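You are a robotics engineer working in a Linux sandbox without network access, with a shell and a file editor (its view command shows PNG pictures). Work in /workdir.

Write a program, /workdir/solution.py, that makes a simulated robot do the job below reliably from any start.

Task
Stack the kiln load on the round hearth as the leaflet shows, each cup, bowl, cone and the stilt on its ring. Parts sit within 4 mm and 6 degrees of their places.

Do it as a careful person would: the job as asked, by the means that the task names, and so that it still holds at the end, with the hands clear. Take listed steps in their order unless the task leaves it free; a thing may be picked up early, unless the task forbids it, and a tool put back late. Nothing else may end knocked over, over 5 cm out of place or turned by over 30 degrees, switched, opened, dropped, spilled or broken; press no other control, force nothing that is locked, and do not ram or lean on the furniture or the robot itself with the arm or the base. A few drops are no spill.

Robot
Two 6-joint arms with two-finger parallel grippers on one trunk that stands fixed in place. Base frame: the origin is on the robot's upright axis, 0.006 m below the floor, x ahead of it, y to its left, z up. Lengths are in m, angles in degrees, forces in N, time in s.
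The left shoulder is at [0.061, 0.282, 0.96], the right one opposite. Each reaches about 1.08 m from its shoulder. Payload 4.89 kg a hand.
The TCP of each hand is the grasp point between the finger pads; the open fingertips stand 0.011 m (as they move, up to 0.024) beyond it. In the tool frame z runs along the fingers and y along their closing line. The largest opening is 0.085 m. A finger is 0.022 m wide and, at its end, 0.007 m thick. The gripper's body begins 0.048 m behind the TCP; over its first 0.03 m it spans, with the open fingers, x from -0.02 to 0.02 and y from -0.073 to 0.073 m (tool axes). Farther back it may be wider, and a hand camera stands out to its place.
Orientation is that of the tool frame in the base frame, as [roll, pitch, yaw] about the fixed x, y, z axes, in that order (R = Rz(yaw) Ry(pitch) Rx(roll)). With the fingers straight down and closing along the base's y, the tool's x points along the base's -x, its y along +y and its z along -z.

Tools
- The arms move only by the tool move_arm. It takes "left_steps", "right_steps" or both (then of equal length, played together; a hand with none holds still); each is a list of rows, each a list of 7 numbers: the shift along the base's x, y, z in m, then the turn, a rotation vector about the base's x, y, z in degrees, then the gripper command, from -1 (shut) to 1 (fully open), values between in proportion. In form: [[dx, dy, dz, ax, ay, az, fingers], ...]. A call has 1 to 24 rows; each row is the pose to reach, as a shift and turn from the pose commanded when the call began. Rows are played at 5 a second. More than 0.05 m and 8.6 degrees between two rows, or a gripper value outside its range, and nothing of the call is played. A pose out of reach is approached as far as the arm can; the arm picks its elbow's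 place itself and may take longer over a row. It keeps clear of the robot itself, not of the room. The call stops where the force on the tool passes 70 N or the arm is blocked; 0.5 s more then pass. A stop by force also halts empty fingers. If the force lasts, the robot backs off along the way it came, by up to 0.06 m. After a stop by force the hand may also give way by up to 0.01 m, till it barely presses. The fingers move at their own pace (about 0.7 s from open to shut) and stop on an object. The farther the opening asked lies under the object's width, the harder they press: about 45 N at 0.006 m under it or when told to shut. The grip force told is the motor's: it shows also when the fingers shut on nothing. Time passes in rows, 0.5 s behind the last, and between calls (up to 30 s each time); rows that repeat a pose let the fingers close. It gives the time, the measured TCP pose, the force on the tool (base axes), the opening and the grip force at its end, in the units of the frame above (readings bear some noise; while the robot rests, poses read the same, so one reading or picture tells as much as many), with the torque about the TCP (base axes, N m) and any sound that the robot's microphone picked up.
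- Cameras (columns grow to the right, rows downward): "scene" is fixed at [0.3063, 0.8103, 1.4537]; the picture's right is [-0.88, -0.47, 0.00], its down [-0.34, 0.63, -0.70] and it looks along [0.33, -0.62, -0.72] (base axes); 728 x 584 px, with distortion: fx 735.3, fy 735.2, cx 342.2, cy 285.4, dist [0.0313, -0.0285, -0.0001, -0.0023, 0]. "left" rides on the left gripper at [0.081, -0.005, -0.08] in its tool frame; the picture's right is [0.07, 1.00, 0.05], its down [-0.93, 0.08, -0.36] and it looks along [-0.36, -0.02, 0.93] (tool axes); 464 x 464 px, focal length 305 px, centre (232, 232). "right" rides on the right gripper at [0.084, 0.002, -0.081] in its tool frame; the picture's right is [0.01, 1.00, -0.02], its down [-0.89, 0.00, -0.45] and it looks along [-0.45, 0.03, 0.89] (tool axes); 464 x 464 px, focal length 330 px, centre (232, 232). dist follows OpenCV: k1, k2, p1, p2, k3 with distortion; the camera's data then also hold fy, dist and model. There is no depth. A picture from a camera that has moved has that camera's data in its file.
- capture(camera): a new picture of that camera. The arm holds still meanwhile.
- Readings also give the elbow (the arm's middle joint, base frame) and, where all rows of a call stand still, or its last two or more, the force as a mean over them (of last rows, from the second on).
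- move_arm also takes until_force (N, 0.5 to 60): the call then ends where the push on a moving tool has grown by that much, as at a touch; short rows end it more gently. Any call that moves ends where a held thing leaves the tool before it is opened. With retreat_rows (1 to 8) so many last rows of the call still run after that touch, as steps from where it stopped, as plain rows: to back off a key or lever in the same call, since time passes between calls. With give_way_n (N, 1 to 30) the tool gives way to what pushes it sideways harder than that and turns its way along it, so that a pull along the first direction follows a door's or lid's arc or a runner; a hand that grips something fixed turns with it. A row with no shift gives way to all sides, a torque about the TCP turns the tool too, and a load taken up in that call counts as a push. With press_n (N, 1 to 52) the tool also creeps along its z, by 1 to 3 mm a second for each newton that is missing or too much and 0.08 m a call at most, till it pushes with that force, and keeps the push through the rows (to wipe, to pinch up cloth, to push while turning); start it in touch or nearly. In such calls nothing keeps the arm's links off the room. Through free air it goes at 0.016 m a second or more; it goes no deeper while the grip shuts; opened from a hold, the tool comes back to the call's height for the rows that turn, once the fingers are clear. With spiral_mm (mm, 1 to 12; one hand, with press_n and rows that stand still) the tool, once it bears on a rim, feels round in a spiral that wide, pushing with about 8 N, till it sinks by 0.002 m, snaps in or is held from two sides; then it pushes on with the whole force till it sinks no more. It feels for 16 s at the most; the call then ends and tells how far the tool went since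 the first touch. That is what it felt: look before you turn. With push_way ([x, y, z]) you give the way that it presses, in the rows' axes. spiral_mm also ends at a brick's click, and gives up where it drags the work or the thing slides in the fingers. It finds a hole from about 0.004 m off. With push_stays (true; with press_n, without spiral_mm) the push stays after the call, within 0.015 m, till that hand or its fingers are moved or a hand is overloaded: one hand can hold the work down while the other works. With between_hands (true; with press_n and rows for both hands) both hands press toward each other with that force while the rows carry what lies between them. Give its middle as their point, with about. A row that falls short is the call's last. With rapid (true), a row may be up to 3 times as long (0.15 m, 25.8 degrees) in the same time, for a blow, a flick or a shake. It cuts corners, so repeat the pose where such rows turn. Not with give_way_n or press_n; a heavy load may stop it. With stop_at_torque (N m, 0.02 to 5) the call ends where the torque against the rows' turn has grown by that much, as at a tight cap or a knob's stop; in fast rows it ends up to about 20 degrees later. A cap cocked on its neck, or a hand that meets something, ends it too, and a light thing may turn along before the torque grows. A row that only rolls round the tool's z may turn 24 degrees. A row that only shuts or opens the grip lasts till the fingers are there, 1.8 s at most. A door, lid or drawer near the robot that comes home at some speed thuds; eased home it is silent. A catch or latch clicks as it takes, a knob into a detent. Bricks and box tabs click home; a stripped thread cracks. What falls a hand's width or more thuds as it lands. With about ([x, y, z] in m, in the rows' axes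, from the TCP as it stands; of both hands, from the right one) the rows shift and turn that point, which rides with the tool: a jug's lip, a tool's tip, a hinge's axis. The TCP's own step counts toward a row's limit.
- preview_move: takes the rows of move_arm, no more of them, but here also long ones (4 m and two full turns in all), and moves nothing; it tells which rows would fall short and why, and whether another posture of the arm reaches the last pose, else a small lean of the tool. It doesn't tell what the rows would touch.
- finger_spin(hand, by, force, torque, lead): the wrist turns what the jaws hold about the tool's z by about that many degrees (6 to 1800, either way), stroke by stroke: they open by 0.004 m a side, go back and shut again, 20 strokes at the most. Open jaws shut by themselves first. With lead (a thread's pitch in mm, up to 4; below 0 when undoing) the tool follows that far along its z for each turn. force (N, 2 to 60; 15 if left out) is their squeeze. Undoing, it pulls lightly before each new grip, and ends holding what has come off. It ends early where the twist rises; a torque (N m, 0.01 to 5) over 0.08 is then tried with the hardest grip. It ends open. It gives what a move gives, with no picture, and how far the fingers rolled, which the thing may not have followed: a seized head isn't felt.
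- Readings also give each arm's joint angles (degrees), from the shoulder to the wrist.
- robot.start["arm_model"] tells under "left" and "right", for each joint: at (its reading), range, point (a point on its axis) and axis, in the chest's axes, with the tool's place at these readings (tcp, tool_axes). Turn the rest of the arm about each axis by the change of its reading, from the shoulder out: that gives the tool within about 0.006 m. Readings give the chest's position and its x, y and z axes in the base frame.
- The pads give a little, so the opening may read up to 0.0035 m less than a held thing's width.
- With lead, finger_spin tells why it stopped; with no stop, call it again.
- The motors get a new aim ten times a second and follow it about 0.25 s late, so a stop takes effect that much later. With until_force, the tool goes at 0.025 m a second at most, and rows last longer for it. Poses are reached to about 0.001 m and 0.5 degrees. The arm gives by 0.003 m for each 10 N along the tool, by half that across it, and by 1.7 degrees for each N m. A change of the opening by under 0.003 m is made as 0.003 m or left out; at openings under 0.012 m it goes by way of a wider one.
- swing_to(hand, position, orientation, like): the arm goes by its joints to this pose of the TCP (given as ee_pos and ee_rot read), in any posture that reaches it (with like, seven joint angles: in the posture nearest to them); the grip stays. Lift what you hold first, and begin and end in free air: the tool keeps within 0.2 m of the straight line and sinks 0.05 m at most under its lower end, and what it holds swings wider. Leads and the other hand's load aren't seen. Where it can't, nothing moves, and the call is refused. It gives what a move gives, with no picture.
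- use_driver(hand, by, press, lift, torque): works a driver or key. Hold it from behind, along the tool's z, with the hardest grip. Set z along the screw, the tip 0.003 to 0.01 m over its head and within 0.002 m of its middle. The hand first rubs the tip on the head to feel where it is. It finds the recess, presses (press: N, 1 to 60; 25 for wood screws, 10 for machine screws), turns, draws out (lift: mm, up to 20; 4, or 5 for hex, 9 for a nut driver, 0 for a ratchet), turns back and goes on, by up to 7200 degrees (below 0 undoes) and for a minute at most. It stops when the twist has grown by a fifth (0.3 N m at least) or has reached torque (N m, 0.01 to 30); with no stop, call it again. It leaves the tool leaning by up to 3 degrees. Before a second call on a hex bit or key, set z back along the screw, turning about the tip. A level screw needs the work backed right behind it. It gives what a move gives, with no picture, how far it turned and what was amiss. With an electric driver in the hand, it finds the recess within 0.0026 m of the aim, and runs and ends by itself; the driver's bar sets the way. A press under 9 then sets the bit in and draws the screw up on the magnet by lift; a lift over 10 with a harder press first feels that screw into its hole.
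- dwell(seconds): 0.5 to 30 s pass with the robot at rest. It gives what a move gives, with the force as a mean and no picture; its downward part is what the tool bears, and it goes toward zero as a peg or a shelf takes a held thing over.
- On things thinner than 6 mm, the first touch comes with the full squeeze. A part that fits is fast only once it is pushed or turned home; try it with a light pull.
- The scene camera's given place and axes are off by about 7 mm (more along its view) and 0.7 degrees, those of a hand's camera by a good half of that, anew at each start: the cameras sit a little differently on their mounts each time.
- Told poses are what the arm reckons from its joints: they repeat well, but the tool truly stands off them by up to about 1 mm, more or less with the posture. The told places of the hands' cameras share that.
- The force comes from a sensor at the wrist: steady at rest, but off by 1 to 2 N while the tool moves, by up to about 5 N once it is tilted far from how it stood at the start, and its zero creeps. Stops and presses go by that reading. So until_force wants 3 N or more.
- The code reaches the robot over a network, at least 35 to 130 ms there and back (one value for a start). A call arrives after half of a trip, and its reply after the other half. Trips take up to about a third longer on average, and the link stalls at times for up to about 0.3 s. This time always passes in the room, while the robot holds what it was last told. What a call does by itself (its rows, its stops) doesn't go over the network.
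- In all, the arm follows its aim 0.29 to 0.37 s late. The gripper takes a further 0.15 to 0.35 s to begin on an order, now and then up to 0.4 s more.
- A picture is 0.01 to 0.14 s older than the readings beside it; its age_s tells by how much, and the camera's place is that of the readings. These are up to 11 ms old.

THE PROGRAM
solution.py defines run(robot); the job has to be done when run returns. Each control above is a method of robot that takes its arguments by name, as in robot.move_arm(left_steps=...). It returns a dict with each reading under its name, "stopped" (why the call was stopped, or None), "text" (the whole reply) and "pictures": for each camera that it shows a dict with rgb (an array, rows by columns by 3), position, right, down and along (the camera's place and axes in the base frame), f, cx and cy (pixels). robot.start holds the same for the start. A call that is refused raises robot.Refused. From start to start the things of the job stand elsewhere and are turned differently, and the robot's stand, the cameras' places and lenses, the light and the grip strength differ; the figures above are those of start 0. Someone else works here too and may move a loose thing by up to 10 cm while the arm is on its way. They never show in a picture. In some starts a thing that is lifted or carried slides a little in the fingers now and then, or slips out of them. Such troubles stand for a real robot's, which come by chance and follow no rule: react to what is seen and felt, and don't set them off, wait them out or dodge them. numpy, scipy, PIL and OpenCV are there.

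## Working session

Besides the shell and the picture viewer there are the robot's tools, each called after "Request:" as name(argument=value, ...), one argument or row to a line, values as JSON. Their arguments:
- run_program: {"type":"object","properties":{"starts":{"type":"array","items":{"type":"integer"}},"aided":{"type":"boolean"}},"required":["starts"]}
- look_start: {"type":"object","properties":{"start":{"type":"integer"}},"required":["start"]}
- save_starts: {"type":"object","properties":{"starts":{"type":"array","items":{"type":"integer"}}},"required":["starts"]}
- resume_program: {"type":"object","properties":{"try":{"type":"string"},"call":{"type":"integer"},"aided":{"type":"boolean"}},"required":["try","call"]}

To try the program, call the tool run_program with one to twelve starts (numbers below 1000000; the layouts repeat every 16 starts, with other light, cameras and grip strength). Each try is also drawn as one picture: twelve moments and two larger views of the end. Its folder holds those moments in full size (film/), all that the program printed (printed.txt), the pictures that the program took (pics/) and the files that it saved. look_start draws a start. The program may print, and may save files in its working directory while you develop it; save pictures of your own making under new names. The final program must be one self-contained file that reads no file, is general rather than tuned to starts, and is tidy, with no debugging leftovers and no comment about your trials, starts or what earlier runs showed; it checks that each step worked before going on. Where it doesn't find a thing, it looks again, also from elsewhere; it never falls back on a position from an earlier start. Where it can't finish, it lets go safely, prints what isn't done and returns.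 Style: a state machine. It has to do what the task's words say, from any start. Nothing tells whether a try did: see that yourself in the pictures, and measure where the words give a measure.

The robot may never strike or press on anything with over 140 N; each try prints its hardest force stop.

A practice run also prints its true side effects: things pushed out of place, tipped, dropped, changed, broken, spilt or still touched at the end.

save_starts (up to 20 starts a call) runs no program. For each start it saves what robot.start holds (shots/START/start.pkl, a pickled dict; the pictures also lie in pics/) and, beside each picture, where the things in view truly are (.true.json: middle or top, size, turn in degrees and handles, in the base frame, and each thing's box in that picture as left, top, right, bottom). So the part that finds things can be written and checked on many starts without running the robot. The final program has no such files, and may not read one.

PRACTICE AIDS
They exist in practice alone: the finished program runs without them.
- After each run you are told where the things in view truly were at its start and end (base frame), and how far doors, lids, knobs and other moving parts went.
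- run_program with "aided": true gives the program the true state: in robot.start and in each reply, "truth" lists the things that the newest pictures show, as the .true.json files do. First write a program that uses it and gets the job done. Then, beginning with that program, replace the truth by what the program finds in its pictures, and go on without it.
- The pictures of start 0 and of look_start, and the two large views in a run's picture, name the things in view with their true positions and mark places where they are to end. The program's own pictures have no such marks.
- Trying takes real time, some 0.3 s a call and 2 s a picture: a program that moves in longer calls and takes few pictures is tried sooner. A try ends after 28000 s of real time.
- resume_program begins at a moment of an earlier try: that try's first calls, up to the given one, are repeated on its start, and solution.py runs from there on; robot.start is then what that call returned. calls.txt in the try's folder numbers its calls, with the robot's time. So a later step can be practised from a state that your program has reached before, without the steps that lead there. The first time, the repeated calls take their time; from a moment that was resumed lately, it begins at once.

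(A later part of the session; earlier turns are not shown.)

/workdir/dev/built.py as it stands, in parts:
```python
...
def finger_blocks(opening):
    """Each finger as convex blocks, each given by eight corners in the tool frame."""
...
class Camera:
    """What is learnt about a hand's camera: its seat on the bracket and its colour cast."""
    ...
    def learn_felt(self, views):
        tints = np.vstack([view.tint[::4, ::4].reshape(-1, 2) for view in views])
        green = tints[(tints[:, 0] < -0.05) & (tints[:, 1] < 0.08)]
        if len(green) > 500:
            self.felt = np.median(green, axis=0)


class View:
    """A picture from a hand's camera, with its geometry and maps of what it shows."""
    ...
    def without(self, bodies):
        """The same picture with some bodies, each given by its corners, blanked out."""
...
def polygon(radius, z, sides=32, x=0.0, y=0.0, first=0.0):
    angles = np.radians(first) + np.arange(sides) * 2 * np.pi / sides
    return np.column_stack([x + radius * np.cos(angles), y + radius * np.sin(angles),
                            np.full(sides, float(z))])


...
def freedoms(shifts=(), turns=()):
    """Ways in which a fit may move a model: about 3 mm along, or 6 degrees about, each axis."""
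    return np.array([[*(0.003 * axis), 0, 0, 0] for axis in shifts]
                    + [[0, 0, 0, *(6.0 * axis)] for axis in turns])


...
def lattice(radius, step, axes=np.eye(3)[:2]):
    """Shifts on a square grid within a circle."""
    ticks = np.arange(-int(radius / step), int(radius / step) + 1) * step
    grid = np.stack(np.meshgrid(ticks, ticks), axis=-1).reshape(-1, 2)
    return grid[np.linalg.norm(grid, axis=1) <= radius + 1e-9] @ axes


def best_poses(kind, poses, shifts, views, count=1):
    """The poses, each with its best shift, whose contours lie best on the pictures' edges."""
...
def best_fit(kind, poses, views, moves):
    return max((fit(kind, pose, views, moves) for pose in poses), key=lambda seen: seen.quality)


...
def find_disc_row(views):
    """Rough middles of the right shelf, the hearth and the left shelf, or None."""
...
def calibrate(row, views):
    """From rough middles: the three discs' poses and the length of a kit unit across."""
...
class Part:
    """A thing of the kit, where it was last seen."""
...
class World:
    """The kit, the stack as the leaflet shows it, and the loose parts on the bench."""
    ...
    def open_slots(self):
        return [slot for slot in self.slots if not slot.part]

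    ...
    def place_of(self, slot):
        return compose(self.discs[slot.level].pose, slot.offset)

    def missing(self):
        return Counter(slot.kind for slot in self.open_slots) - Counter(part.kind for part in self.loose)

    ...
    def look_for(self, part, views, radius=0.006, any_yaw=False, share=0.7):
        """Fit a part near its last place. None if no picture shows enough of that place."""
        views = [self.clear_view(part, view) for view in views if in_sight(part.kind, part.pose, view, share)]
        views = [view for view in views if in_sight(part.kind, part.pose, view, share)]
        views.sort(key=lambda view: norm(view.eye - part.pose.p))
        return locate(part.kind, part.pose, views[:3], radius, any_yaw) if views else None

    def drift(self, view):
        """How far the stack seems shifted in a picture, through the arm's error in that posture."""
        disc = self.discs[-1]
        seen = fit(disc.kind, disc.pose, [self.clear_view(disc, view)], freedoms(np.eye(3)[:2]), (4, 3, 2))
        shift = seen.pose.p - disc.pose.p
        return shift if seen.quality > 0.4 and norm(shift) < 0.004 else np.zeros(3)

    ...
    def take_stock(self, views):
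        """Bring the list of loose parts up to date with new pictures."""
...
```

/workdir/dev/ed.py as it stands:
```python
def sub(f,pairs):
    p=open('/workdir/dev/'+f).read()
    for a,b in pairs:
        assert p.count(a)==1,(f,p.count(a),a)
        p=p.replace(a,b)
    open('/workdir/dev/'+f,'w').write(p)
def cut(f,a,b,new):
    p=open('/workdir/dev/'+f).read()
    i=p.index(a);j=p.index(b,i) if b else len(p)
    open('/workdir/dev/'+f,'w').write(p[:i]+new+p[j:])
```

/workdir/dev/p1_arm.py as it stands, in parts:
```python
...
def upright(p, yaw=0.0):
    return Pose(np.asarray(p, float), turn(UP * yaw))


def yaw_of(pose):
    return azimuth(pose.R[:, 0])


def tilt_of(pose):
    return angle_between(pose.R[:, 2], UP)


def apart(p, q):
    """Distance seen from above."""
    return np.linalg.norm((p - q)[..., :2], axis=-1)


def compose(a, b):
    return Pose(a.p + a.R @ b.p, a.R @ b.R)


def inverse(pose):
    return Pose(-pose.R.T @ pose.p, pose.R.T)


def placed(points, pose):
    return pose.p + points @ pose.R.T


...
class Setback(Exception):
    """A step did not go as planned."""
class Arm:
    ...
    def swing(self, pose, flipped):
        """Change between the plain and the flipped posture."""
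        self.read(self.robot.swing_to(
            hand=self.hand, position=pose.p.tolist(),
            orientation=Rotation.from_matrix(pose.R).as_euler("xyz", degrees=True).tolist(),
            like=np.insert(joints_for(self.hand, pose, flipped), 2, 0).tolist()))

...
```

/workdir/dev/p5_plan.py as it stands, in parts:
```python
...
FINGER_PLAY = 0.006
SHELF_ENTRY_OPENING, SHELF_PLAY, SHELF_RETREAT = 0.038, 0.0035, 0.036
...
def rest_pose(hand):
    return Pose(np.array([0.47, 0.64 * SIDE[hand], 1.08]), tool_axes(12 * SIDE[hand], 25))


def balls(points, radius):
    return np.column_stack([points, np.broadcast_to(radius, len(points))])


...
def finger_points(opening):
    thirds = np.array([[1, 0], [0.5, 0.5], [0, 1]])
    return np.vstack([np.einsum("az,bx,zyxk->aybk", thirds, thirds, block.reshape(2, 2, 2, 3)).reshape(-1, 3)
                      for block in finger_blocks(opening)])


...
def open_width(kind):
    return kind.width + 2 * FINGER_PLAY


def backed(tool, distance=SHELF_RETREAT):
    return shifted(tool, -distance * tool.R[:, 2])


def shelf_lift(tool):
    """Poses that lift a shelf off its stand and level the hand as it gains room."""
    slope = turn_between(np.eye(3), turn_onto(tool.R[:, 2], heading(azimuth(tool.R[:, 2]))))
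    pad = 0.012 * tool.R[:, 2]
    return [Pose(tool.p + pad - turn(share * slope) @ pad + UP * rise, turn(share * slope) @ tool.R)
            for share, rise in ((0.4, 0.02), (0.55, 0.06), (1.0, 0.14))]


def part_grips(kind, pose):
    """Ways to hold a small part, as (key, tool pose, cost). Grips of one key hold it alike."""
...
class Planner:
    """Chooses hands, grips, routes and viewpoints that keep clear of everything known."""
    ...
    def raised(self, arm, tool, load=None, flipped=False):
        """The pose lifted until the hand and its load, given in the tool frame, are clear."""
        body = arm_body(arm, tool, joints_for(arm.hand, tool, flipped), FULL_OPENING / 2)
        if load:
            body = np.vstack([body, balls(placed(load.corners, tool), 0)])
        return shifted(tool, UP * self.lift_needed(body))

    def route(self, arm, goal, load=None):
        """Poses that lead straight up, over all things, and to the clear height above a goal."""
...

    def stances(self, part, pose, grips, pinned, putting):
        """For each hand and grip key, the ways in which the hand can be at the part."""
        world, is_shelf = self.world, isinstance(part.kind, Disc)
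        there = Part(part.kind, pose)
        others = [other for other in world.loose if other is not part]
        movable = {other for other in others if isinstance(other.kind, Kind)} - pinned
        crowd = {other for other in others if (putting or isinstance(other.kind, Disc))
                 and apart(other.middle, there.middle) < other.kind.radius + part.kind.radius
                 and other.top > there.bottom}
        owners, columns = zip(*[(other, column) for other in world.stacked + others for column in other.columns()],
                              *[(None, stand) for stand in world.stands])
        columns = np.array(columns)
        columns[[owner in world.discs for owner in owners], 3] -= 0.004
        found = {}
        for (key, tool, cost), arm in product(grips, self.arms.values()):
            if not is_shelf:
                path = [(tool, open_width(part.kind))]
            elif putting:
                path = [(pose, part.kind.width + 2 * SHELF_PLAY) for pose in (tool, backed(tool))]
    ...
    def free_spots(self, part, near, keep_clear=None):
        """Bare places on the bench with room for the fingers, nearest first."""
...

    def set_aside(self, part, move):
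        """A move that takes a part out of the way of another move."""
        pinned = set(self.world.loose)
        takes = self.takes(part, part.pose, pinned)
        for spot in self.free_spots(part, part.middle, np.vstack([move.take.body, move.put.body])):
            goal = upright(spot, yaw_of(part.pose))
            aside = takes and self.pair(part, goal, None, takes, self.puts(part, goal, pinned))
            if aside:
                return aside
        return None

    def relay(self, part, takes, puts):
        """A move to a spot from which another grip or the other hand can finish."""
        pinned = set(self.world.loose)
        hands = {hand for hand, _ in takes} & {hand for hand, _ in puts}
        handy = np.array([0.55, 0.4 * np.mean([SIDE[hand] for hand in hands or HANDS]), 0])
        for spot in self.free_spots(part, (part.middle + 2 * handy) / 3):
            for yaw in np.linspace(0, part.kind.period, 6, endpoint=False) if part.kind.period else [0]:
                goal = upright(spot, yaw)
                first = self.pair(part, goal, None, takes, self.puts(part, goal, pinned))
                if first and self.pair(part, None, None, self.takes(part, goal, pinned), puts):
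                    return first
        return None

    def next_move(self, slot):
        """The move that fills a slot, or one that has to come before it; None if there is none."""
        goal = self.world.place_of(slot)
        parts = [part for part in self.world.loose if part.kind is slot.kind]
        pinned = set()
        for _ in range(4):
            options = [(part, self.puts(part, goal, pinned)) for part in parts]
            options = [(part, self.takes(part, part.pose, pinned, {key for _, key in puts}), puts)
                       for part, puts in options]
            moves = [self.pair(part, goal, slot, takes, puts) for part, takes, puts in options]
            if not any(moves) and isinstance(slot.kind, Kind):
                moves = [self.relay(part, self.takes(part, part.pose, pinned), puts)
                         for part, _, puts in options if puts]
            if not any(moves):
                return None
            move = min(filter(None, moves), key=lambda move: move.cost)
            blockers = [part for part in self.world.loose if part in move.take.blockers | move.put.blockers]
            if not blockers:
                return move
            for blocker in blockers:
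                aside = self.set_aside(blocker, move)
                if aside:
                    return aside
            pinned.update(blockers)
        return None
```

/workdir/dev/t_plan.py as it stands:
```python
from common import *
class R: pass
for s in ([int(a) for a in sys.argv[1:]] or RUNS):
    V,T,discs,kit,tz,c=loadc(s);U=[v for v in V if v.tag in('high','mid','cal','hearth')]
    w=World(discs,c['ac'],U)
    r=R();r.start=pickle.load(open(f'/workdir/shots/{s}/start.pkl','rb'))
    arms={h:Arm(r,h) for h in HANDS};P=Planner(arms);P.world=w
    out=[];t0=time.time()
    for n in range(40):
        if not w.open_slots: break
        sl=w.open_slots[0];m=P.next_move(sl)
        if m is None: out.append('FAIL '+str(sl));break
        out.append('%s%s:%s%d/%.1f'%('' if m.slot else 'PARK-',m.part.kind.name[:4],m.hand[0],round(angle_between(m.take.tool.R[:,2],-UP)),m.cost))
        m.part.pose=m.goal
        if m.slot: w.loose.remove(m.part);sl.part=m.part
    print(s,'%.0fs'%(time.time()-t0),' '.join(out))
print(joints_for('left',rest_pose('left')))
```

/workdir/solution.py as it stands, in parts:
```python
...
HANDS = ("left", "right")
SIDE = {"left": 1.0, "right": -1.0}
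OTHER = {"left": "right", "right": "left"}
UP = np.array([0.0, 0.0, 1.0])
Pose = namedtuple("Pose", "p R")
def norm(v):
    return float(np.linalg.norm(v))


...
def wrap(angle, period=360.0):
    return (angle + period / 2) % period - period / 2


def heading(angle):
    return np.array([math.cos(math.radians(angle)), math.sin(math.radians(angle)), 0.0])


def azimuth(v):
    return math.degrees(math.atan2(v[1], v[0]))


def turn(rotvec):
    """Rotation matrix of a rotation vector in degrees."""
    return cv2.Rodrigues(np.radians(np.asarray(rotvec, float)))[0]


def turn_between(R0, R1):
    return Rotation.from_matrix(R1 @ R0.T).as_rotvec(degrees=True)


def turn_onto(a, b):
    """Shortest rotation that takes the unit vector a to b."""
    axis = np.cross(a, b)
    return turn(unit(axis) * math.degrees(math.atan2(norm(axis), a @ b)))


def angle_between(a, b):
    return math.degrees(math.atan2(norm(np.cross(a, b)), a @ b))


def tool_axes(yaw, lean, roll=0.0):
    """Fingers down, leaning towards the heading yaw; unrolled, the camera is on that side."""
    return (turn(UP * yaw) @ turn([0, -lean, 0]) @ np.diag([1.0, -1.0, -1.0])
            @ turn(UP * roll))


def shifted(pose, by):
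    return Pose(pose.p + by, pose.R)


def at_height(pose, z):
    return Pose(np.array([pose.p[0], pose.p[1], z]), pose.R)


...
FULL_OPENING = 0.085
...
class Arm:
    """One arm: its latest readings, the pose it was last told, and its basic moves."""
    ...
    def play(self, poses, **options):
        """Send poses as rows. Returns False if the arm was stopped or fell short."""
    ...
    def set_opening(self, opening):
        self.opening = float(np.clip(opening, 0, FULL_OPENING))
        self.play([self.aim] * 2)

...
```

```bash
cd /workdir/dev && export OMP_NUM_THREADS=1 && python3 - <<'E'
from ed import *
sub('p5_plan.py',[
('def stances(self, part, pose, grips, pinned, putting):','def stances(self, part, pose, grips, pinned, putting, foreseen=()):'),
('*[(None, stand) for stand in world.stands])','*[(None, column) for column in [*world.stands, *foreseen]])'),
('''    def set_aside(self, part, move):
        """A move that takes a part out of the way of another move."""''','''    def set_aside(self, part, near, keep_clear):
        """A move that takes a part to a free spot outside a body."""'''),
('self.free_spots(part, part.middle, np.vstack([move.take.body, move.put.body])):','self.free_spots(part, near, keep_clear):'),
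('aside = self.set_aside(blocker, move)','aside = self.set_aside(blocker, blocker.middle, np.vstack([move.take.body, move.put.body]))'),
('''    def relay(self''','''    def fetch_out(self):
        """A move that brings forward a part which the grown stack would hem in, or None."""
        world = self.world
        hearth = world.hearth.pose.p

        def ease(part, foreseen):
            takes = self.stances(part, part.pose, part_grips(part.kind, part.pose), set(), False, foreseen)
            return min((take.cost for options in takes.values() for take in options), default=100)

        for part in world.loose:
            level = max(slot.level for slot in world.slots if slot.kind is part.kind)
            if level and isinstance(part.kind, Kind) and apart(part.middle, hearth) < 0.22:
                height = sum(world.kit[name].height for name in ("tall prop", "short prop"))
                if part.kind.name == "cone":
                    height = world.kit["tall prop"].height
                stack = (*hearth[:2], world.kit["shelf"].radius, hearth[2] + height)
                if ease(part, [stack]) > ease(part, []) + 2.5:
                    aside = self.set_aside(part, hearth - 0.22 * world.back, balls(hearth[None], 0.14))
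                    if aside:
                        return aside
        return None

    def relay(self'''),
])
sub('t_plan.py',[("m=P.next_move(sl)","m=(P.fetch_out() if len(w.stacked)==1 else None) or P.next_move(sl)")])
E
cat > p6_job.py <<'E'


# --------------------------------------------------------------------------
# The job
# --------------------------------------------------------------------------

class State(Enum):
    FIND_DISCS = auto()
    SURVEY = auto()
    CHOOSE = auto()
    SEARCH = auto()
    APPROACH = auto()
    GRASP = auto()
    SET_DOWN = auto()
    CHECK = auto()
    INSPECT_LEVEL = auto()
    APPROACH_SHELF = auto()
    GRASP_SHELF = auto()
    LAY_SHELF = auto()
    CHECK_SHELF = auto()
    RECOVER = auto()
    FINISH = auto()
    DONE = auto()


def misplacement(part, place):
    """Shift seen from above, and turn, of a part against its place."""
    period = part.kind.period
    twist = abs(wrap(yaw_of(part.pose) - yaw_of(place), period)) if period else 0.0
    return apart(part.pose.p, place.p), max(twist, tilt_of(part.pose))


def tool_for(load, goal, near):
    """The tool pose, close to a planned one, that brings the load to its goal."""
    R = turn_onto(near.R @ load.pose.R[:, 2], goal.R[:, 2]) @ near.R
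    if load.kind.period:
        twist = azimuth(goal.R.T @ R @ load.pose.R[:, 0])
        R = turn(-wrap(twist, load.kind.period) * goal.R[:, 2]) @ R
    return Pose(goal.p - R @ load.pose.p, R)


class Job:
    """The state machine. Each state's method does one step, checks it and names the next state."""

    MOST_STEPS, MOST_SETBACKS, MOST_ATTEMPTS = 600, 25, 6

    def __init__(self, robot):
        self.robot = robot
        self.arms = {hand: Arm(robot, hand) for hand in HANDS}
        self.cameras = {hand: Camera() for hand in HANDS}
        self.planner = Planner(self.arms)
        self.world = None
        self.views, self.row = [], None
        self.move = self.load = self.watch = self.watch_drift = None
        self.focus = None
        self.rounds = Counter()

    def run(self):
        state = State.FIND_DISCS
        while state is not State.DONE:
            self.rounds["steps"] += 1
            if self.rounds["steps"] > self.MOST_STEPS or self.rounds["setbacks"] > self.MOST_SETBACKS:
                state = State.FINISH
            try:
                state = getattr(self, state.name.lower())()
            except (Setback, self.robot.Refused) as trouble:
                print(f"{state.name}: {trouble}")
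                self.rounds["setbacks"] += 1
                state = State.DONE if state is State.FINISH else State.RECOVER

    # ---- Moving and looking

    @property
    def arm(self):
        return self.arms[self.move.hand]

    @staticmethod
    def go(arm, *path, **options):
        if not arm.move(*path, **options):
            raise Setback(f"the {arm.hand} arm did not get there ({arm.stopped or 'fell short'})")

    def travel(self, arm, goal, load=None):
        self.go(arm, *self.planner.route(arm, goal, load), pace=0.6 if load else 1.0)

    def change_posture(self, arm, flipped):
        if arm.flipped != flipped:
            side = SIDE[arm.hand]
            place = np.array([0.66, 0.44 * side, max(1.05, self.world.bench + 0.36)])
            poses = {False: Pose(place, tool_axes(-45 * side, 30)),
                     True: Pose(place, tool_axes(15 * side, 65, 90 * side))}
            self.travel(arm, poses[arm.flipped])
            arm.swing(poses[flipped], flipped)
            if arm.flipped != flipped:
                raise Setback(f"the {arm.hand} arm did not change its posture")

    def rest(self, arm):
        if norm(arm.pose.p - rest_pose(arm.hand).p) > 0.03:
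            self.change_posture(arm, False)
            self.travel(arm, rest_pose(arm.hand))

    def use(self, hand, flipped=False):
        """Ready an arm for work; the other one goes out of its way."""
        self.rest(self.arms[OTHER[hand]])
        self.change_posture(self.arms[hand], flipped)
        return self.arms[hand]

    def look(self, arm):
        picture = self.robot.capture(camera=arm.hand)["pictures"][arm.hand]
        return View(picture, self.cameras[arm.hand], arm.pose, arm.width)

    def look_from(self, viewpoints):
        views = []
        for hand, tool in filter(None, viewpoints):
            arm = self.use(hand)
            self.go(arm, self.planner.raised(arm, arm.pose))
            arm.opening = FULL_OPENING
            self.travel(arm, tool)
            views.append(self.look(arm))
        return views

    # ---- Finding things

    def find_discs(self):
        """Look over the bench from high up for the hearth between its two shelves."""
        reaches = (0.8, 0.68, 0.92)
        if self.rounds["overviews"] == len(reaches):
            return State.FINISH
        x = reaches[self.rounds["overviews"]]
        self.rounds["overviews"] += 1
        for hand in HANDS:
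            views = self.look_from(self.planner.viewpoint(np.array([x, y * SIDE[hand], 0.73]), 0.52, [hand])
                                   for y in (0.4, 0.2, 0.0))
            self.cameras[hand].learn_felt(views)
            self.views += views
        self.row = find_disc_row(self.views)
        return State.SURVEY if self.row else State.FIND_DISCS

    def survey(self):
        """See a shelf from all round with each camera to calibrate it, and look over all parts."""
        viewpoint, hearth = self.planner.viewpoint, self.row[1]
        leftward = heading(azimuth(self.row[2] - self.row[0]))
        front = np.cross(UP, leftward)
        views = []
        for hand, shelf in (("right", self.row[0]), ("left", self.row[2])):
            spots = [hearth + SIDE[hand] * aside * leftward + ahead * front - 0.03 * UP
                     for aside, ahead in ((0.08, 0.19), (0.25, 0.2), (0.42, 0.19), (0.45, 0.0))]
            around = [((10,), (55, 45)), ((10,), (25, 35)), ((80, 60, 40), (25, 15)),
                      ((170,), (0, -10, -20)), ((260, 280, 300), (20, 30))]
            views += self.look_from([viewpoint(hearth, 0.28, [hand]),
                                     *(viewpoint(spot, 0.34, [hand]) for spot in spots),
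                                     *(viewpoint(shelf, 0.26, [hand], *way) for way in around)])
        calibration = calibrate(self.row, views)
        if calibration is None:
            return State.FIND_DISCS
        self.world = self.planner.world = World(*calibration, self.views + views)
        return State.CHOOSE

    def search(self):
        """Look for missing parts: first around the last place of work, then over the whole bench."""
        world = self.world
        self.rounds["searches"] += 1
        hearth = at_height(world.hearth.pose, world.bench).p
        places = [hearth + aside * world.rightward + behind * world.back
                  for aside, behind in product((-0.42, -0.2, 0.0, 0.2, 0.42), (-0.2, 0.04))]
        if self.focus is not None:
            places = [np.array([*self.focus[:2], world.bench])] + sorted(places, key=lambda p: apart(p, self.focus))
        for place in places:
            step = 0.05 * heading(90 + 60 * self.rounds["searches"])
            world.take_stock(self.look_from(
                self.planner.viewpoint(place + side * step, 0.31) or self.planner.viewpoint(place + side * step, 0.41)
                for side in (-1, 1)))
            if not world.missing():
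                break
        return State.CHOOSE

    def choose(self):
        """Decide on the next move."""
        world = self.world
        if not world.open_slots:
            return State.FINISH
        slot = world.open_slots[0]
        at_hand = any(part.kind is slot.kind for part in world.loose)
        if not world.missing():
            self.rounds["searches"] = 0
        elif self.rounds["searches"] < (1 if at_hand else 2):
            return State.SEARCH
        self.move = None
        if len(world.stacked) == 1 and self.rounds["fetches"] < 5:
            self.rounds["fetches"] += 1
            self.move = self.planner.fetch_out()
        self.move = self.move or self.planner.next_move(slot)
        if self.move is None or slot.attempts >= self.MOST_ATTEMPTS:
            return State.FINISH
        self.focus = self.move.part.middle
        return State.INSPECT_LEVEL if isinstance(self.move.part.kind, Disc) else State.APPROACH

    def still_there(self, before):
        """Whether the part of this move is where the move was planned for."""
        part = self.move.part
        shift, twist = apart(part.pose.p, before.p), norm(turn_between(before.R, part.pose.R))
        return part in self.world.loose and shift < 0.005 and twist < 10

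    # ---- Holding and setting down

    def check_hold(self):
        arm = self.arm
        if arm.width < self.load.kind.width - 0.0045 or arm.squeeze < 8:
            raise Setback(f"the {self.load.kind.name} is not in the fingers")

    def take_hold(self):
        arm, part = self.arm, self.move.part
        self.load = Part(part.kind, compose(inverse(arm.pose), part.pose))
        self.world.loose.remove(part)
        arm.set_opening(part.kind.width - 0.007 if part.kind.width > 0.015 else 0)
        self.check_hold()

    def let_go(self, play):
        """Open the fingers a little; the load is a loose part again."""
        arm, part = self.arm, self.move.part
        part.pose = compose(arm.pose, self.load.pose)
        arm.set_opening(part.kind.width + 2 * play)
        self.world.loose.append(part)
        self.load = None

    def lower(self, seat):
        """Sink gently until the load bears. Returns how far above its seat the tool stopped."""
        arm = self.arm
        heights = np.arange(arm.pose.p[2] - seat.p[2], -0.006, -0.001)
        arm.play([shifted(seat, UP * height) for height in heights], until_force=4)
        return arm.pose.p[2] - seat.p[2]

    def thread(self, seat, depth):
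        """Lower the load over pins that enter it by a depth; where it catches, feel around."""
        for offset in [np.zeros(3), *polygon(0.0015, 0, 4), *polygon(0.003, 0, 6, first=45)]:
            self.go(self.arm, shifted(seat, offset + UP * (depth + 0.004)), pace=0.1, until_force=8)
            if self.lower(shifted(seat, offset)) < 0.004:
                return
            self.check_hold()
            self.go(self.arm, at_height(self.arm.pose, seat.p[2] + depth + 0.004), pace=0.1)
        raise Setback(f"the {self.load.kind.name} does not go over its pins")

    def accept(self, slot, part):
        """Count a part as stacked if it sits well enough; the more tries, the less strictly."""
        shift, twist = misplacement(part, self.world.place_of(slot))
        allowed = (0.0023, 3.5) if slot.attempts < 3 else (0.0035, 5.0)
        if shift < allowed[0] and twist < allowed[1]:
            self.world.loose.remove(part)
            slot.part = part
        return slot.part is part

    # ---- Small parts

    def approach(self):
        """Go over the part and see that it and its neighbours are where they were."""
        arm, move = self.use(self.move.hand), self.move
        part, before = move.part, move.part.pose
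        grip = compose(inverse(before), move.take.tool)
        self.world.take_stock(self.look_from([(move.hand, move.take.tool)]))
        if not self.still_there(before) or self.world.missing() and not self.rounds["searches"]:
            return State.CHOOSE
        arm.set_opening(open_width(part.kind))
        tool = compose(part.pose, grip)
        clear = part.top + 0.008 - placed(finger_points(arm.opening), tool)[:, 2].min()
        self.go(arm, shifted(tool, UP * clear), pace=0.4)
        seen = self.world.look_for(part, [self.look(arm)], 0.004, share=0.4)
        if seen and seen.quality < GOOD_FIT - 0.1:
            self.world.loose.remove(part)
            return State.SEARCH
        part.pose = seen.pose if seen else part.pose
        self.go(arm, shifted(compose(part.pose, grip), UP * clear), compose(part.pose, grip), pace=0.1, until_force=6)
        return State.GRASP

    def grasp(self):
        """Close the fingers and carry the part to above its goal."""
        self.take_hold()
        self.travel(self.arm, tool_for(self.load, self.move.goal, self.move.put.tool), self.load)
        self.check_hold()
        return State.SET_DOWN

    def set_down(self):
        """See how the part hangs in the fingers, lower it until it bears, and let go."""
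        arm, move, load = self.arm, self.move, self.load
        view = self.look(arm)
        held = compose(arm.pose, load.pose)
        x, y, z = arm.pose.R.T
        seen = fit(load.kind, held, [view], freedoms([x, z], [y]), (5, 3.5, 2.5, 2))
        goal = move.goal
        if move.slot:
            move.slot.attempts += 1
            goal = shifted(goal, self.world.drift(view.without([placed(load.kind.corners, held)])))
        self.focus = goal.p
        seat = tool_for(load, goal, move.put.tool)
        depth = PEG_LENGTH * self.world.upwards if move.slot and "prop" in load.kind.name else 0.0
        self.go(arm, at_height(seat, arm.pose.p[2]), shifted(seat, UP * (depth + 0.012)), pace=0.3)
        self.check_hold()
        if depth:
            self.thread(seat, depth)
        else:
            self.lower(seat)
        self.let_go(FINGER_PLAY - 0.001)
        move.part.pose = goal
        return State.CHECK

    def check(self):
        """Rise and measure where the part stands."""
        arm, move = self.arm, self.move
        self.go(arm, self.planner.raised(arm, arm.pose), pace=0.4)
        arm.set_opening(FULL_OPENING)
        view = self.look(arm)
        seen = self.world.look_for(move.part, [view], 0.012, share=0.4)
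        if seen is None or seen.quality < GOOD_FIT - 0.1:
            self.world.loose.remove(move.part)
            return State.SEARCH
        move.part.pose = seen.pose
        if move.slot:
            move.part.pose = shifted(seen.pose, -self.world.drift(view))
            self.accept(move.slot, move.part)
        return State.CHOOSE

    # ---- Shelves

    def inspect_level(self):
        """Before a level is covered, see all of it from where the other hand will watch."""
        world, move = self.world, self.move
        holder = np.vstack([move.put.body + [0, 0, rise, 0] for rise in (0, 0.06)])
        watches = (self.planner.viewpoint(move.goal.p + 0.03 * UP, distance, [OTHER[move.hand]], (15, 45, 75),
                                          beside=holder) for distance in (0.27, 0.32, 0.37))
        self.watch = next(filter(None, watches), None)
        if self.watch is None:
            return State.FINISH
        view, = self.look_from([self.watch])
        self.watch_drift = world.drift(view)
        for slot in world.slots:
            seen = slot.level == move.slot.level and slot.part and world.look_for(slot.part, [view])
            if seen and (seen.quality < 0.4
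                         or apart(seen.pose.p - self.watch_drift, world.place_of(slot).p) > 0.004):
                world.loose.append(slot.part)
                slot.part = None
                slot.attempts += 1
        return State.APPROACH_SHELF if world.open_slots[0] is move.slot else State.CHOOSE

    def approach_shelf(self):
        """See that the shelf and the parts along the hand's way in are where they were."""
        world, move = self.world, self.move
        before = {part: part.pose.p for part in world.loose}
        rim = move.take.tool.p
        views = self.look_from([self.planner.viewpoint(rim, 0.33, [move.hand])
                                or self.planner.viewpoint(rim, 0.4, [move.hand])])
        world.take_stock(views)
        seen = world.look_for(move.part, views, 0.02, share=0.4)
        if seen and seen.quality > GOOD_FIT:
            grip = compose(inverse(move.part.pose), move.take.tool)
            move.part.pose = seen.pose
            self.move = move._replace(take=move.take._replace(tool=compose(seen.pose, grip)))
        unchanged = all(part in world.loose and apart(part.pose.p, p) < 0.004 for part, p in before.items())
        return State.GRASP_SHELF if unchanged else State.CHOOSE

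    def grasp_shelf(self):
        """Pinch the rim, lift the shelf level and carry it to above the pins."""
        move = self.move
        arm, tool = self.use(move.hand, flipped=True), move.take.tool
        arm.opening = SHELF_ENTRY_OPENING
        self.travel(arm, backed(tool))
        self.go(arm, backed(tool), tool, pace=0.1, until_force=8)
        self.take_hold()
        self.go(arm, *shelf_lift(tool), pace=0.25)
        self.check_hold()
        self.load.pose = compose(inverse(move.put.tool), move.goal)
        self.travel(arm, move.put.tool, self.load)
        self.check_hold()
        return State.LAY_SHELF

    def see_shelf(self, pose, radius):
        """The pose of the shelf at the holding hand, as the watching hand sees it."""
        kind, arm = self.move.part.kind, self.arm
        view = self.look(self.arms[self.watch[0]]).without(
            [placed(block, arm.pose) for block in finger_blocks(arm.width)])
        poses = [Pose(pose.p, turn(UP * yaw) @ pose.R) for yaw in range(-12, 13, 3)]
        poses = best_poses(kind, poses, lattice(radius, 0.0015), [view], count=2)
        seen = best_fit(kind, poses, [view], freedoms(np.eye(3), np.eye(3)))
        seen = fit(kind, seen.pose, [view], freedoms(np.eye(3), np.eye(3)))
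        if seen.quality < GOOD_FIT:
            raise Setback("the shelf is not seen over the stack")
        return shifted(seen.pose, -self.watch_drift)

    def lay_shelf(self):
        """With the other hand watching, bring the holes over the pins and lower the shelf."""
        world, arm, move = self.world, self.arm, self.move
        self.travel(self.arms[self.watch[0]], self.watch[1])
        move.slot.attempts += 1
        self.focus = move.goal.p
        props = [slot for slot in world.slots if slot.level == move.slot.level and "prop" in slot.kind.name]
        goal = shifted(move.goal, np.mean([slot.part.pose.p - world.place_of(slot).p for slot in props], axis=0))
        depth = PIN_LENGTH * world.upwards
        for _ in range(4):
            self.load.pose = compose(inverse(arm.pose), self.see_shelf(compose(arm.pose, self.load.pose), 0.015))
            seat = tool_for(self.load, goal, move.put.tool)
            ready = shifted(seat, UP * (depth + 0.006))
            if norm(ready.p - arm.pose.p) < 0.002 and norm(turn_between(ready.R, arm.pose.R)) < 1:
                break
            self.go(arm, at_height(seat, max(arm.pose.p[2], ready.p[2])), ready, pace=0.2)
        self.thread(seat, depth)
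        self.let_go(SHELF_PLAY)
        return State.CHECK_SHELF

    def check_shelf(self):
        """Draw the hand back and see that the shelf lies flat on its props."""
        arm, move = self.arm, self.move
        self.go(arm, shifted(arm.pose, -SHELF_RETREAT * heading(azimuth(arm.pose.R[:, 2]))), pace=0.1)
        pose = self.see_shelf(move.goal, 0.006)
        move.part.pose = pose
        if tilt_of(pose) < 2 and abs(pose.p[2] - move.goal.p[2]) < 0.004:
            move.part.pose = upright(pose.p, yaw_of(pose))
            self.accept(move.slot, move.part)
        self.rest(self.arms[self.watch[0]])
        return State.CHOOSE

    # ---- Trouble and the end

    def recover(self):
        return State.FINISH

    def finish(self):
        """Say what is not done, and take the hands away."""
        if self.world is None:
            print("Not done: the hearth and the shelves were not found, so nothing is stacked.")
        elif self.world.open_slots:
            print("Not done:", ", ".join(map(str, self.world.open_slots)))
        else:
            print("The kiln load is stacked.")
        for arm in sorted(self.arms.values(), key=lambda arm: -arm.pose.p[2]):
            self.rest(arm)
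        return State.DONE


def run(robot):
    Job(robot).run()
E
cat > debug.py <<'E'


# ---- development logging
import pickle, time, traceback, sys
_log = None; _shots = []; _t = [0.0]
def _w(*a):
    _log.write('%6.1f ' % _t[0] + ' '.join(str(x) for x in a) + '\n'); _log.flush()
def _mm(v): return str(np.round(np.asarray(v) * 1e3, 1).tolist()).replace(' ', '')
class _Robot:
    def __init__(s, r): s.r = r; s.start = r.start; s.Refused = r.Refused; s.n = 0; s.truth = None
    def __getattr__(s, n):
        def f(**k):
            s.n += 1
            o = getattr(s.r, n)(**k); _t[0] = o.get('t', _t[0]); s.truth = o.get('truth', s.truth)
            if n == 'capture': s.pic = o['pictures'][k['camera']]
            else:
                h = k.get('hand') or ('left' if 'left_steps' in k else 'right')
                _w('      #%d' % s.n, n, h[0], len(k.get(h + '_steps', [])), k.get('until_force', ''), _mm(o[h + '_ee_pos']), 'F', o[h + '_force'], 'w', o[h + '_width'], o[h + '_grasp_force'])
            for l in o['text'].split('\n'):
                if l and not l.startswith(('left_', 'right_', 'chest', 't:', 'taken')) and 'joints allow' not in l and 'truth' not in l: _w('   >>', l[:260])
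            return o
        return f
def _patch():
    def state(name):
        old = getattr(Job, name)
        def f(self):
            m = self.move
            _w(name.upper(), '' if m is None or name in ('choose',) else '%s %s %s' % (m.part.kind.name, m.hand, 'slot' if m.slot else 'PARK'))
            r = old(self)
            if name == 'survey' and self.world:
                w = self.world; _w('  world', _mm(w.hearth.pose.p), 'yaw %.1f' % yaw_of(w.hearth.pose), _mm([w.across * 100, w.upwards * 100, w.bench]), 'missing', {k.name: n for k, n in w.missing().items()})
            if name == 'choose' and self.move and r.name not in ('SEARCH', 'FINISH'):
                m = self.move; _w('  plan', m.part.kind.name, _mm(m.part.pose.p), 'tilt %.0f' % tilt_of(m.part.pose), '->', _mm(m.goal.p), 'lean %.0f %.0f cost %.1f' % (angle_between(m.take.tool.R[:, 2], -UP), angle_between(m.put.tool.R[:, 2], -UP), m.cost))
            return r
        setattr(Job, name, f)
    for s in State:
        if s.name != 'DONE': state(s.name.lower())
    look = Job.look
    def look2(self, arm):
        v = look(self, arm); p = dict(self.robot.pic); v.index = len(_shots)
        w = self.world
        p.update(hand=arm.hand, tag=[f.name for f in traceback.extract_stack() if f.name.upper() in State.__members__][-1], tool=tuple(arm.pose), width=arm.width, truth=self.robot.truth, call=self.robot.n,
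                 load=self.load and (self.load.kind.name, tuple(self.load.pose)), part=self.move and (self.move.part.kind.name, tuple(self.move.part.pose)),
                 stacked=w and [(q.kind.name, tuple(q.pose)) for q in w.stacked], loose=w and [(q.kind.name, tuple(q.pose)) for q in w.loose])
        _shots.append(p); _w('    pic', v.index, '#%d' % self.robot.n); return v
    Job.look = look2
    lf = World.look_for
    def lf2(self, part, views, *a, **k):
        r = lf(self, part, views, *a, **k); who = sys._getframe(1).f_code.co_name
        if who not in ('take_stock', 'newcomers') or (r and (r.quality < 0.66 if who == 'take_stock' else r.quality > 0.55)):
            _w('    look_for', who, part.kind.name, _mm(part.pose.p), r and 'q%.2f d%s yaw%.1f' % (r.quality, _mm(r.pose.p - part.pose.p), wrap(yaw_of(r.pose) - yaw_of(part.pose))))
        return r
    World.look_for = lf2
    ft = fit
    def fit2(kind, pose, views, *a, **k):
        r = ft(kind, pose, views, *a, **k); who = sys._getframe(1).f_code.co_name
        if who in ('drift', 'set_down', 'see_shelf', 'see_load'): _w('    fit', who, kind.name, 'q%.2f' % r.quality, _mm(r.pose.p - pose.p), np.round(turn_between(pose.R, r.pose.R), 1), *([_mm(r.pose.p), 'tilt %.1f yaw %.1f' % (tilt_of(r.pose), yaw_of(r.pose))] if who == 'see_shelf' else []))
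        return r
    globals()['fit'] = fit2
    lo = Job.lower
    def lo2(self, *a, **k):
        r = lo(self, *a, **k); _w('    lowered', _mm(r)); return r
    Job.lower = lo2
    ac = Job.accept
    def ac2(self, slot, part):
        e = misplacement(part, self.world.place_of(slot)); r = ac(self, slot, part); _w('  accept', slot, r, '%.1fmm %.1fdeg' % (e[0] * 1e3, e[1]), _mm(part.pose.p)); return r
    Job.accept = ac2
def run(robot):
    global _log
    _log = open('log.txt', 'w'); _patch(); t0 = time.time()
    job = Job(_Robot(robot))
    try: job.run()
    except Exception: _w(traceback.format_exc()); print(traceback.format_exc()[-600:])
    w = job.world
    pickle.dump(dict(shots=_shots, seat={h: tuple(c.seat) for h, c in job.cameras.items()}, felt={h: c.felt for h, c in job.cameras.items()},
                     world=w and dict(across=w.across, upwards=w.upwards, hearth=tuple(w.hearth.pose), bench=w.bench, stands=w.stands, slots=[(s.kind.name, s.level, tuple(s.offset), s.part and tuple(s.part.pose)) for s in w.slots])), open('data.pkl', 'wb'))
    print('calls', job.robot.n, 'pics', len(_shots), 'real %.0f s' % (time.time() - t0))
E
cat > build.sh <<'E'
#!/bin/bash
cd /workdir/dev
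if [ "$1" = final ]; then cat p[0-9]_*.py > ../solution.py; else cat p[0-9]_*.py debug.py $1 > ../solution.py; fi
python3 -m py_compile ../solution.py && wc -l ../solution.py
E
chmod +x build.sh; ./build.sh; python3 t_plan.py 1 2 3 14
```

```text
1883 ../solution.py
1 14s cone:l35/1.2 cup:l25/0.0 cup:l15/0.1 cup:r25/0.0 tall:l25/0.2 tall:l25/0.1 tall:r25/0.2 shel:r68/2.4 cone:l45/3.0 bowl:l25/0.0 bowl:l25/0.0 bowl:l25/0.0 shor:l25/0.5 shor:l25/0.4 shor:r25/0.4 shel:l68/0.8 stil:r35/1.2 pot:l15/0.3
2 15s PARK-pot:l45/3.8 cone:r25/1.1 cup:r35/0.1 cup:r15/0.1 cup:l25/0.1 tall:r25/0.7 tall:l25/0.4 tall:r25/0.4 PARK-shor:r25/0.0 shel:r56/5.7 cone:l35/1.6 bowl:r25/0.6 bowl:r25/0.4 bowl:r15/0.4 shor:r25/1.4 shor:r25/0.9 shor:r15/0.9 shel:l68/2.1 stil:r45/2.3 pot:r25/0.7
3 90s PARK-pot:r45/2.8 PARK-pot:r45/2.5 PARK-pot:r45/2.5 PARK-pot:r45/2.5 PARK-pot:r45/2.5 PARK-pot:r45/2.5 PARK-pot:r45/2.5 PARK-pot:r45/2.5 PARK-pot:r45/2.5 PARK-pot:r45/2.5 PARK-pot:r45/2.5 PARK-pot:r45/2.5 PARK-pot:r45/2.5 PARK-pot:r45/2.5 PARK-pot:r45/2.5 PARK-pot:r45/2.5 PARK-pot:r45/2.5 PARK-pot:r45/2.5 PARK-pot:r45/2.5 PARK-pot:r45/2.5 PARK-pot:r45/2.5 PARK-pot:r45/2.5 PARK-pot:r45/2.5 PARK-pot:r45/2.5 PARK-pot:r45/2.5 PARK-pot:r45/2.5 PARK-pot:r45/2.5 PARK-pot:r45/2.5 PARK-pot:r45/2.5 PARK-pot:r45/2.5 PARK-pot:r45/2.5 PARK-pot:r45/2.5 PARK-pot:r45/2.5 PARK-pot:r45/2.5 PARK-pot:r45/2.5 PARK-pot:r45/2.5 PARK-pot:r45/2.5 PARK-pot:r45/2.5 PARK-pot:r45/2.5 PARK-pot:r45/2.5
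14 20s PARK-stil:l15/4.8 cone:r15/1.3 cup:l25/0.0 cup:r25/0.0 cup:r25/0.0 tall:r25/0.2 tall:l25/0.2 tall:l15/0.4 PARK-shor:l25/0.0 shel:r68/3.5 cone:r25/1.3 bowl:r15/0.2 bowl:r15/0.2 bowl:l15/0.2 shor:r25/0.6 shor:l25/0.6 shor:l25/0.6 shel:l68/1.7 stil:l25/1.3 pot:l15/0.5
[-54.0084 -17.9779 122.4045 123.5372  73.5707 140.7758]
```

```bash
cd /workdir/dev && export OMP_NUM_THREADS=1 && python3 - <<'E'
from ed import *
sub('p5_plan.py',[
('''balls(hearth[None], 0.14))''','''shadow)'''),
('''        hearth = world.hearth.pose.p

        def ease''','''        hearth = world.hearth.pose.p
        shadow = balls(np.array([hearth, hearth + 0.25 * world.back]), [0.11, 0.25])

        def ease'''),
])
E
python3 t_plan.py 2 3; ./build.sh; wc -l p?_*.py
```

```text
2 14s PARK-pot:l45/3.8 cone:r25/1.1 cup:r35/0.1 cup:r15/0.1 cup:l25/0.1 tall:r25/0.7 tall:l25/0.4 tall:r25/0.4 PARK-shor:r25/0.0 shel:r56/5.7 cone:l35/1.6 bowl:r25/0.6 bowl:r25/0.4 bowl:r15/0.4 shor:r25/1.4 shor:r25/0.9 shor:r15/0.9 shel:l68/2.1 stil:r45/2.3 pot:r25/0.7
3 16s PARK-pot:r35/0.2 cone:r25/1.1 cup:r25/0.0 cup:r25/0.0 cup:l35/0.3 tall:r25/0.3 tall:r25/0.3 tall:r25/0.3 shel:r56/5.0 cone:r25/1.1 bowl:r15/0.2 bowl:r25/0.2 bowl:r25/0.2 shor:r25/0.8 shor:r25/0.8 shor:r25/0.8 shel:r68/1.5 stil:r25/1.2 pot:r25/0.6
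[-54.0084 -17.9779 122.4045 123.5372  73.5707 140.7758]
1884 ../solution.py
  263 p1_arm.py
  164 p2_view.py
  399 p3_shape.py
  247 p4_world.py
  297 p5_plan.py
  437 p6_job.py
 1807 total
```

Request:
run_program(
  starts=[0],
  aided=true,
)

```text
start 0: the program ran to its end; ended at 999 s after 442 calls; force stops 0; side effects: none; picture: runs/008_start0/film.png
truly, at the start (base frame, m): witness cone middle [0.607, 0.021, 0.699], turned -88.0 degrees; raw-glazed cup middle [0.677, 0.284, 0.705], turned -39.0 degrees; tall kiln prop middle [0.708, 0.347, 0.721], turned 93.0 degrees; raw-glazed cup middle [0.767, 0.576, 0.705], turned -150.0 degrees; tall kiln prop middle [0.753, -0.122, 0.721], turned 23.0 degrees; raw-glazed cup middle [0.63, 0.153, 0.705], turned 153.0 degrees; tall kiln prop middle [0.569, 0.337, 0.721], turned 168.0 degrees; kiln shelf middle [0.838, 0.443, 0.717], turned -116.0 degrees; witness cone middle [0.707, 0.2, 0.699], turned 83.0 degrees; raw-glazed bowl middle [0.678, 0.024, 0.694], turned -73.0 degrees; short kiln prop middle [0.588, 0.54, 0.715], turned -66.0 degrees; raw-glazed bowl middle [0.688, -0.076, 0.694], turned 39.0 degrees; short kiln prop middle [0.744, -0.197, 0.715], turned 119.0 degrees; raw-glazed bowl middle [0.67, -0.2, 0.694], turned -136.0 degrees; short kiln prop middle [0.727, -0.246, 0.715], turned -155.0 degrees; kiln shelf middle [0.896, -0.092, 0.717], turned -64.0 degrees
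truly, at the end (base frame, m): raw-glazed cup middle [0.909, 0.165, 0.735], turned -47.0 degrees; tall kiln prop middle [0.854, 0.202, 0.751], turned 86.0 degrees; raw-glazed cup middle [0.81, 0.151, 0.735], turned -172.0 degrees; tall kiln prop middle [0.806, 0.085, 0.751], turned 29.0 degrees; kiln shelf middle [0.864, 0.131, 0.781], turned -112.0 degrees; short kiln prop middle [0.933, 0.102, 0.823], turned -103.0 degrees; raw-glazed bowl middle [0.909, 0.166, 0.803], turned 68.0 degrees; short kiln prop middle [0.854, 0.203, 0.823], turned 172.0 degrees; raw-glazed bowl middle [0.811, 0.151, 0.803], turned -112.0 degrees; short kiln prop middle [0.806, 0.085, 0.823], turned -132.0 degrees; kiln shelf middle [0.865, 0.13, 0.847], turned -112.0 degrees; kiln stilt middle [0.864, 0.134, 0.859], turned 8.0 degrees; raw-glazed pot middle [0.865, 0.129, 0.889], turned -127.0 degrees
The kiln load is stacked.
calls 442 pics 104 real 664 s
```

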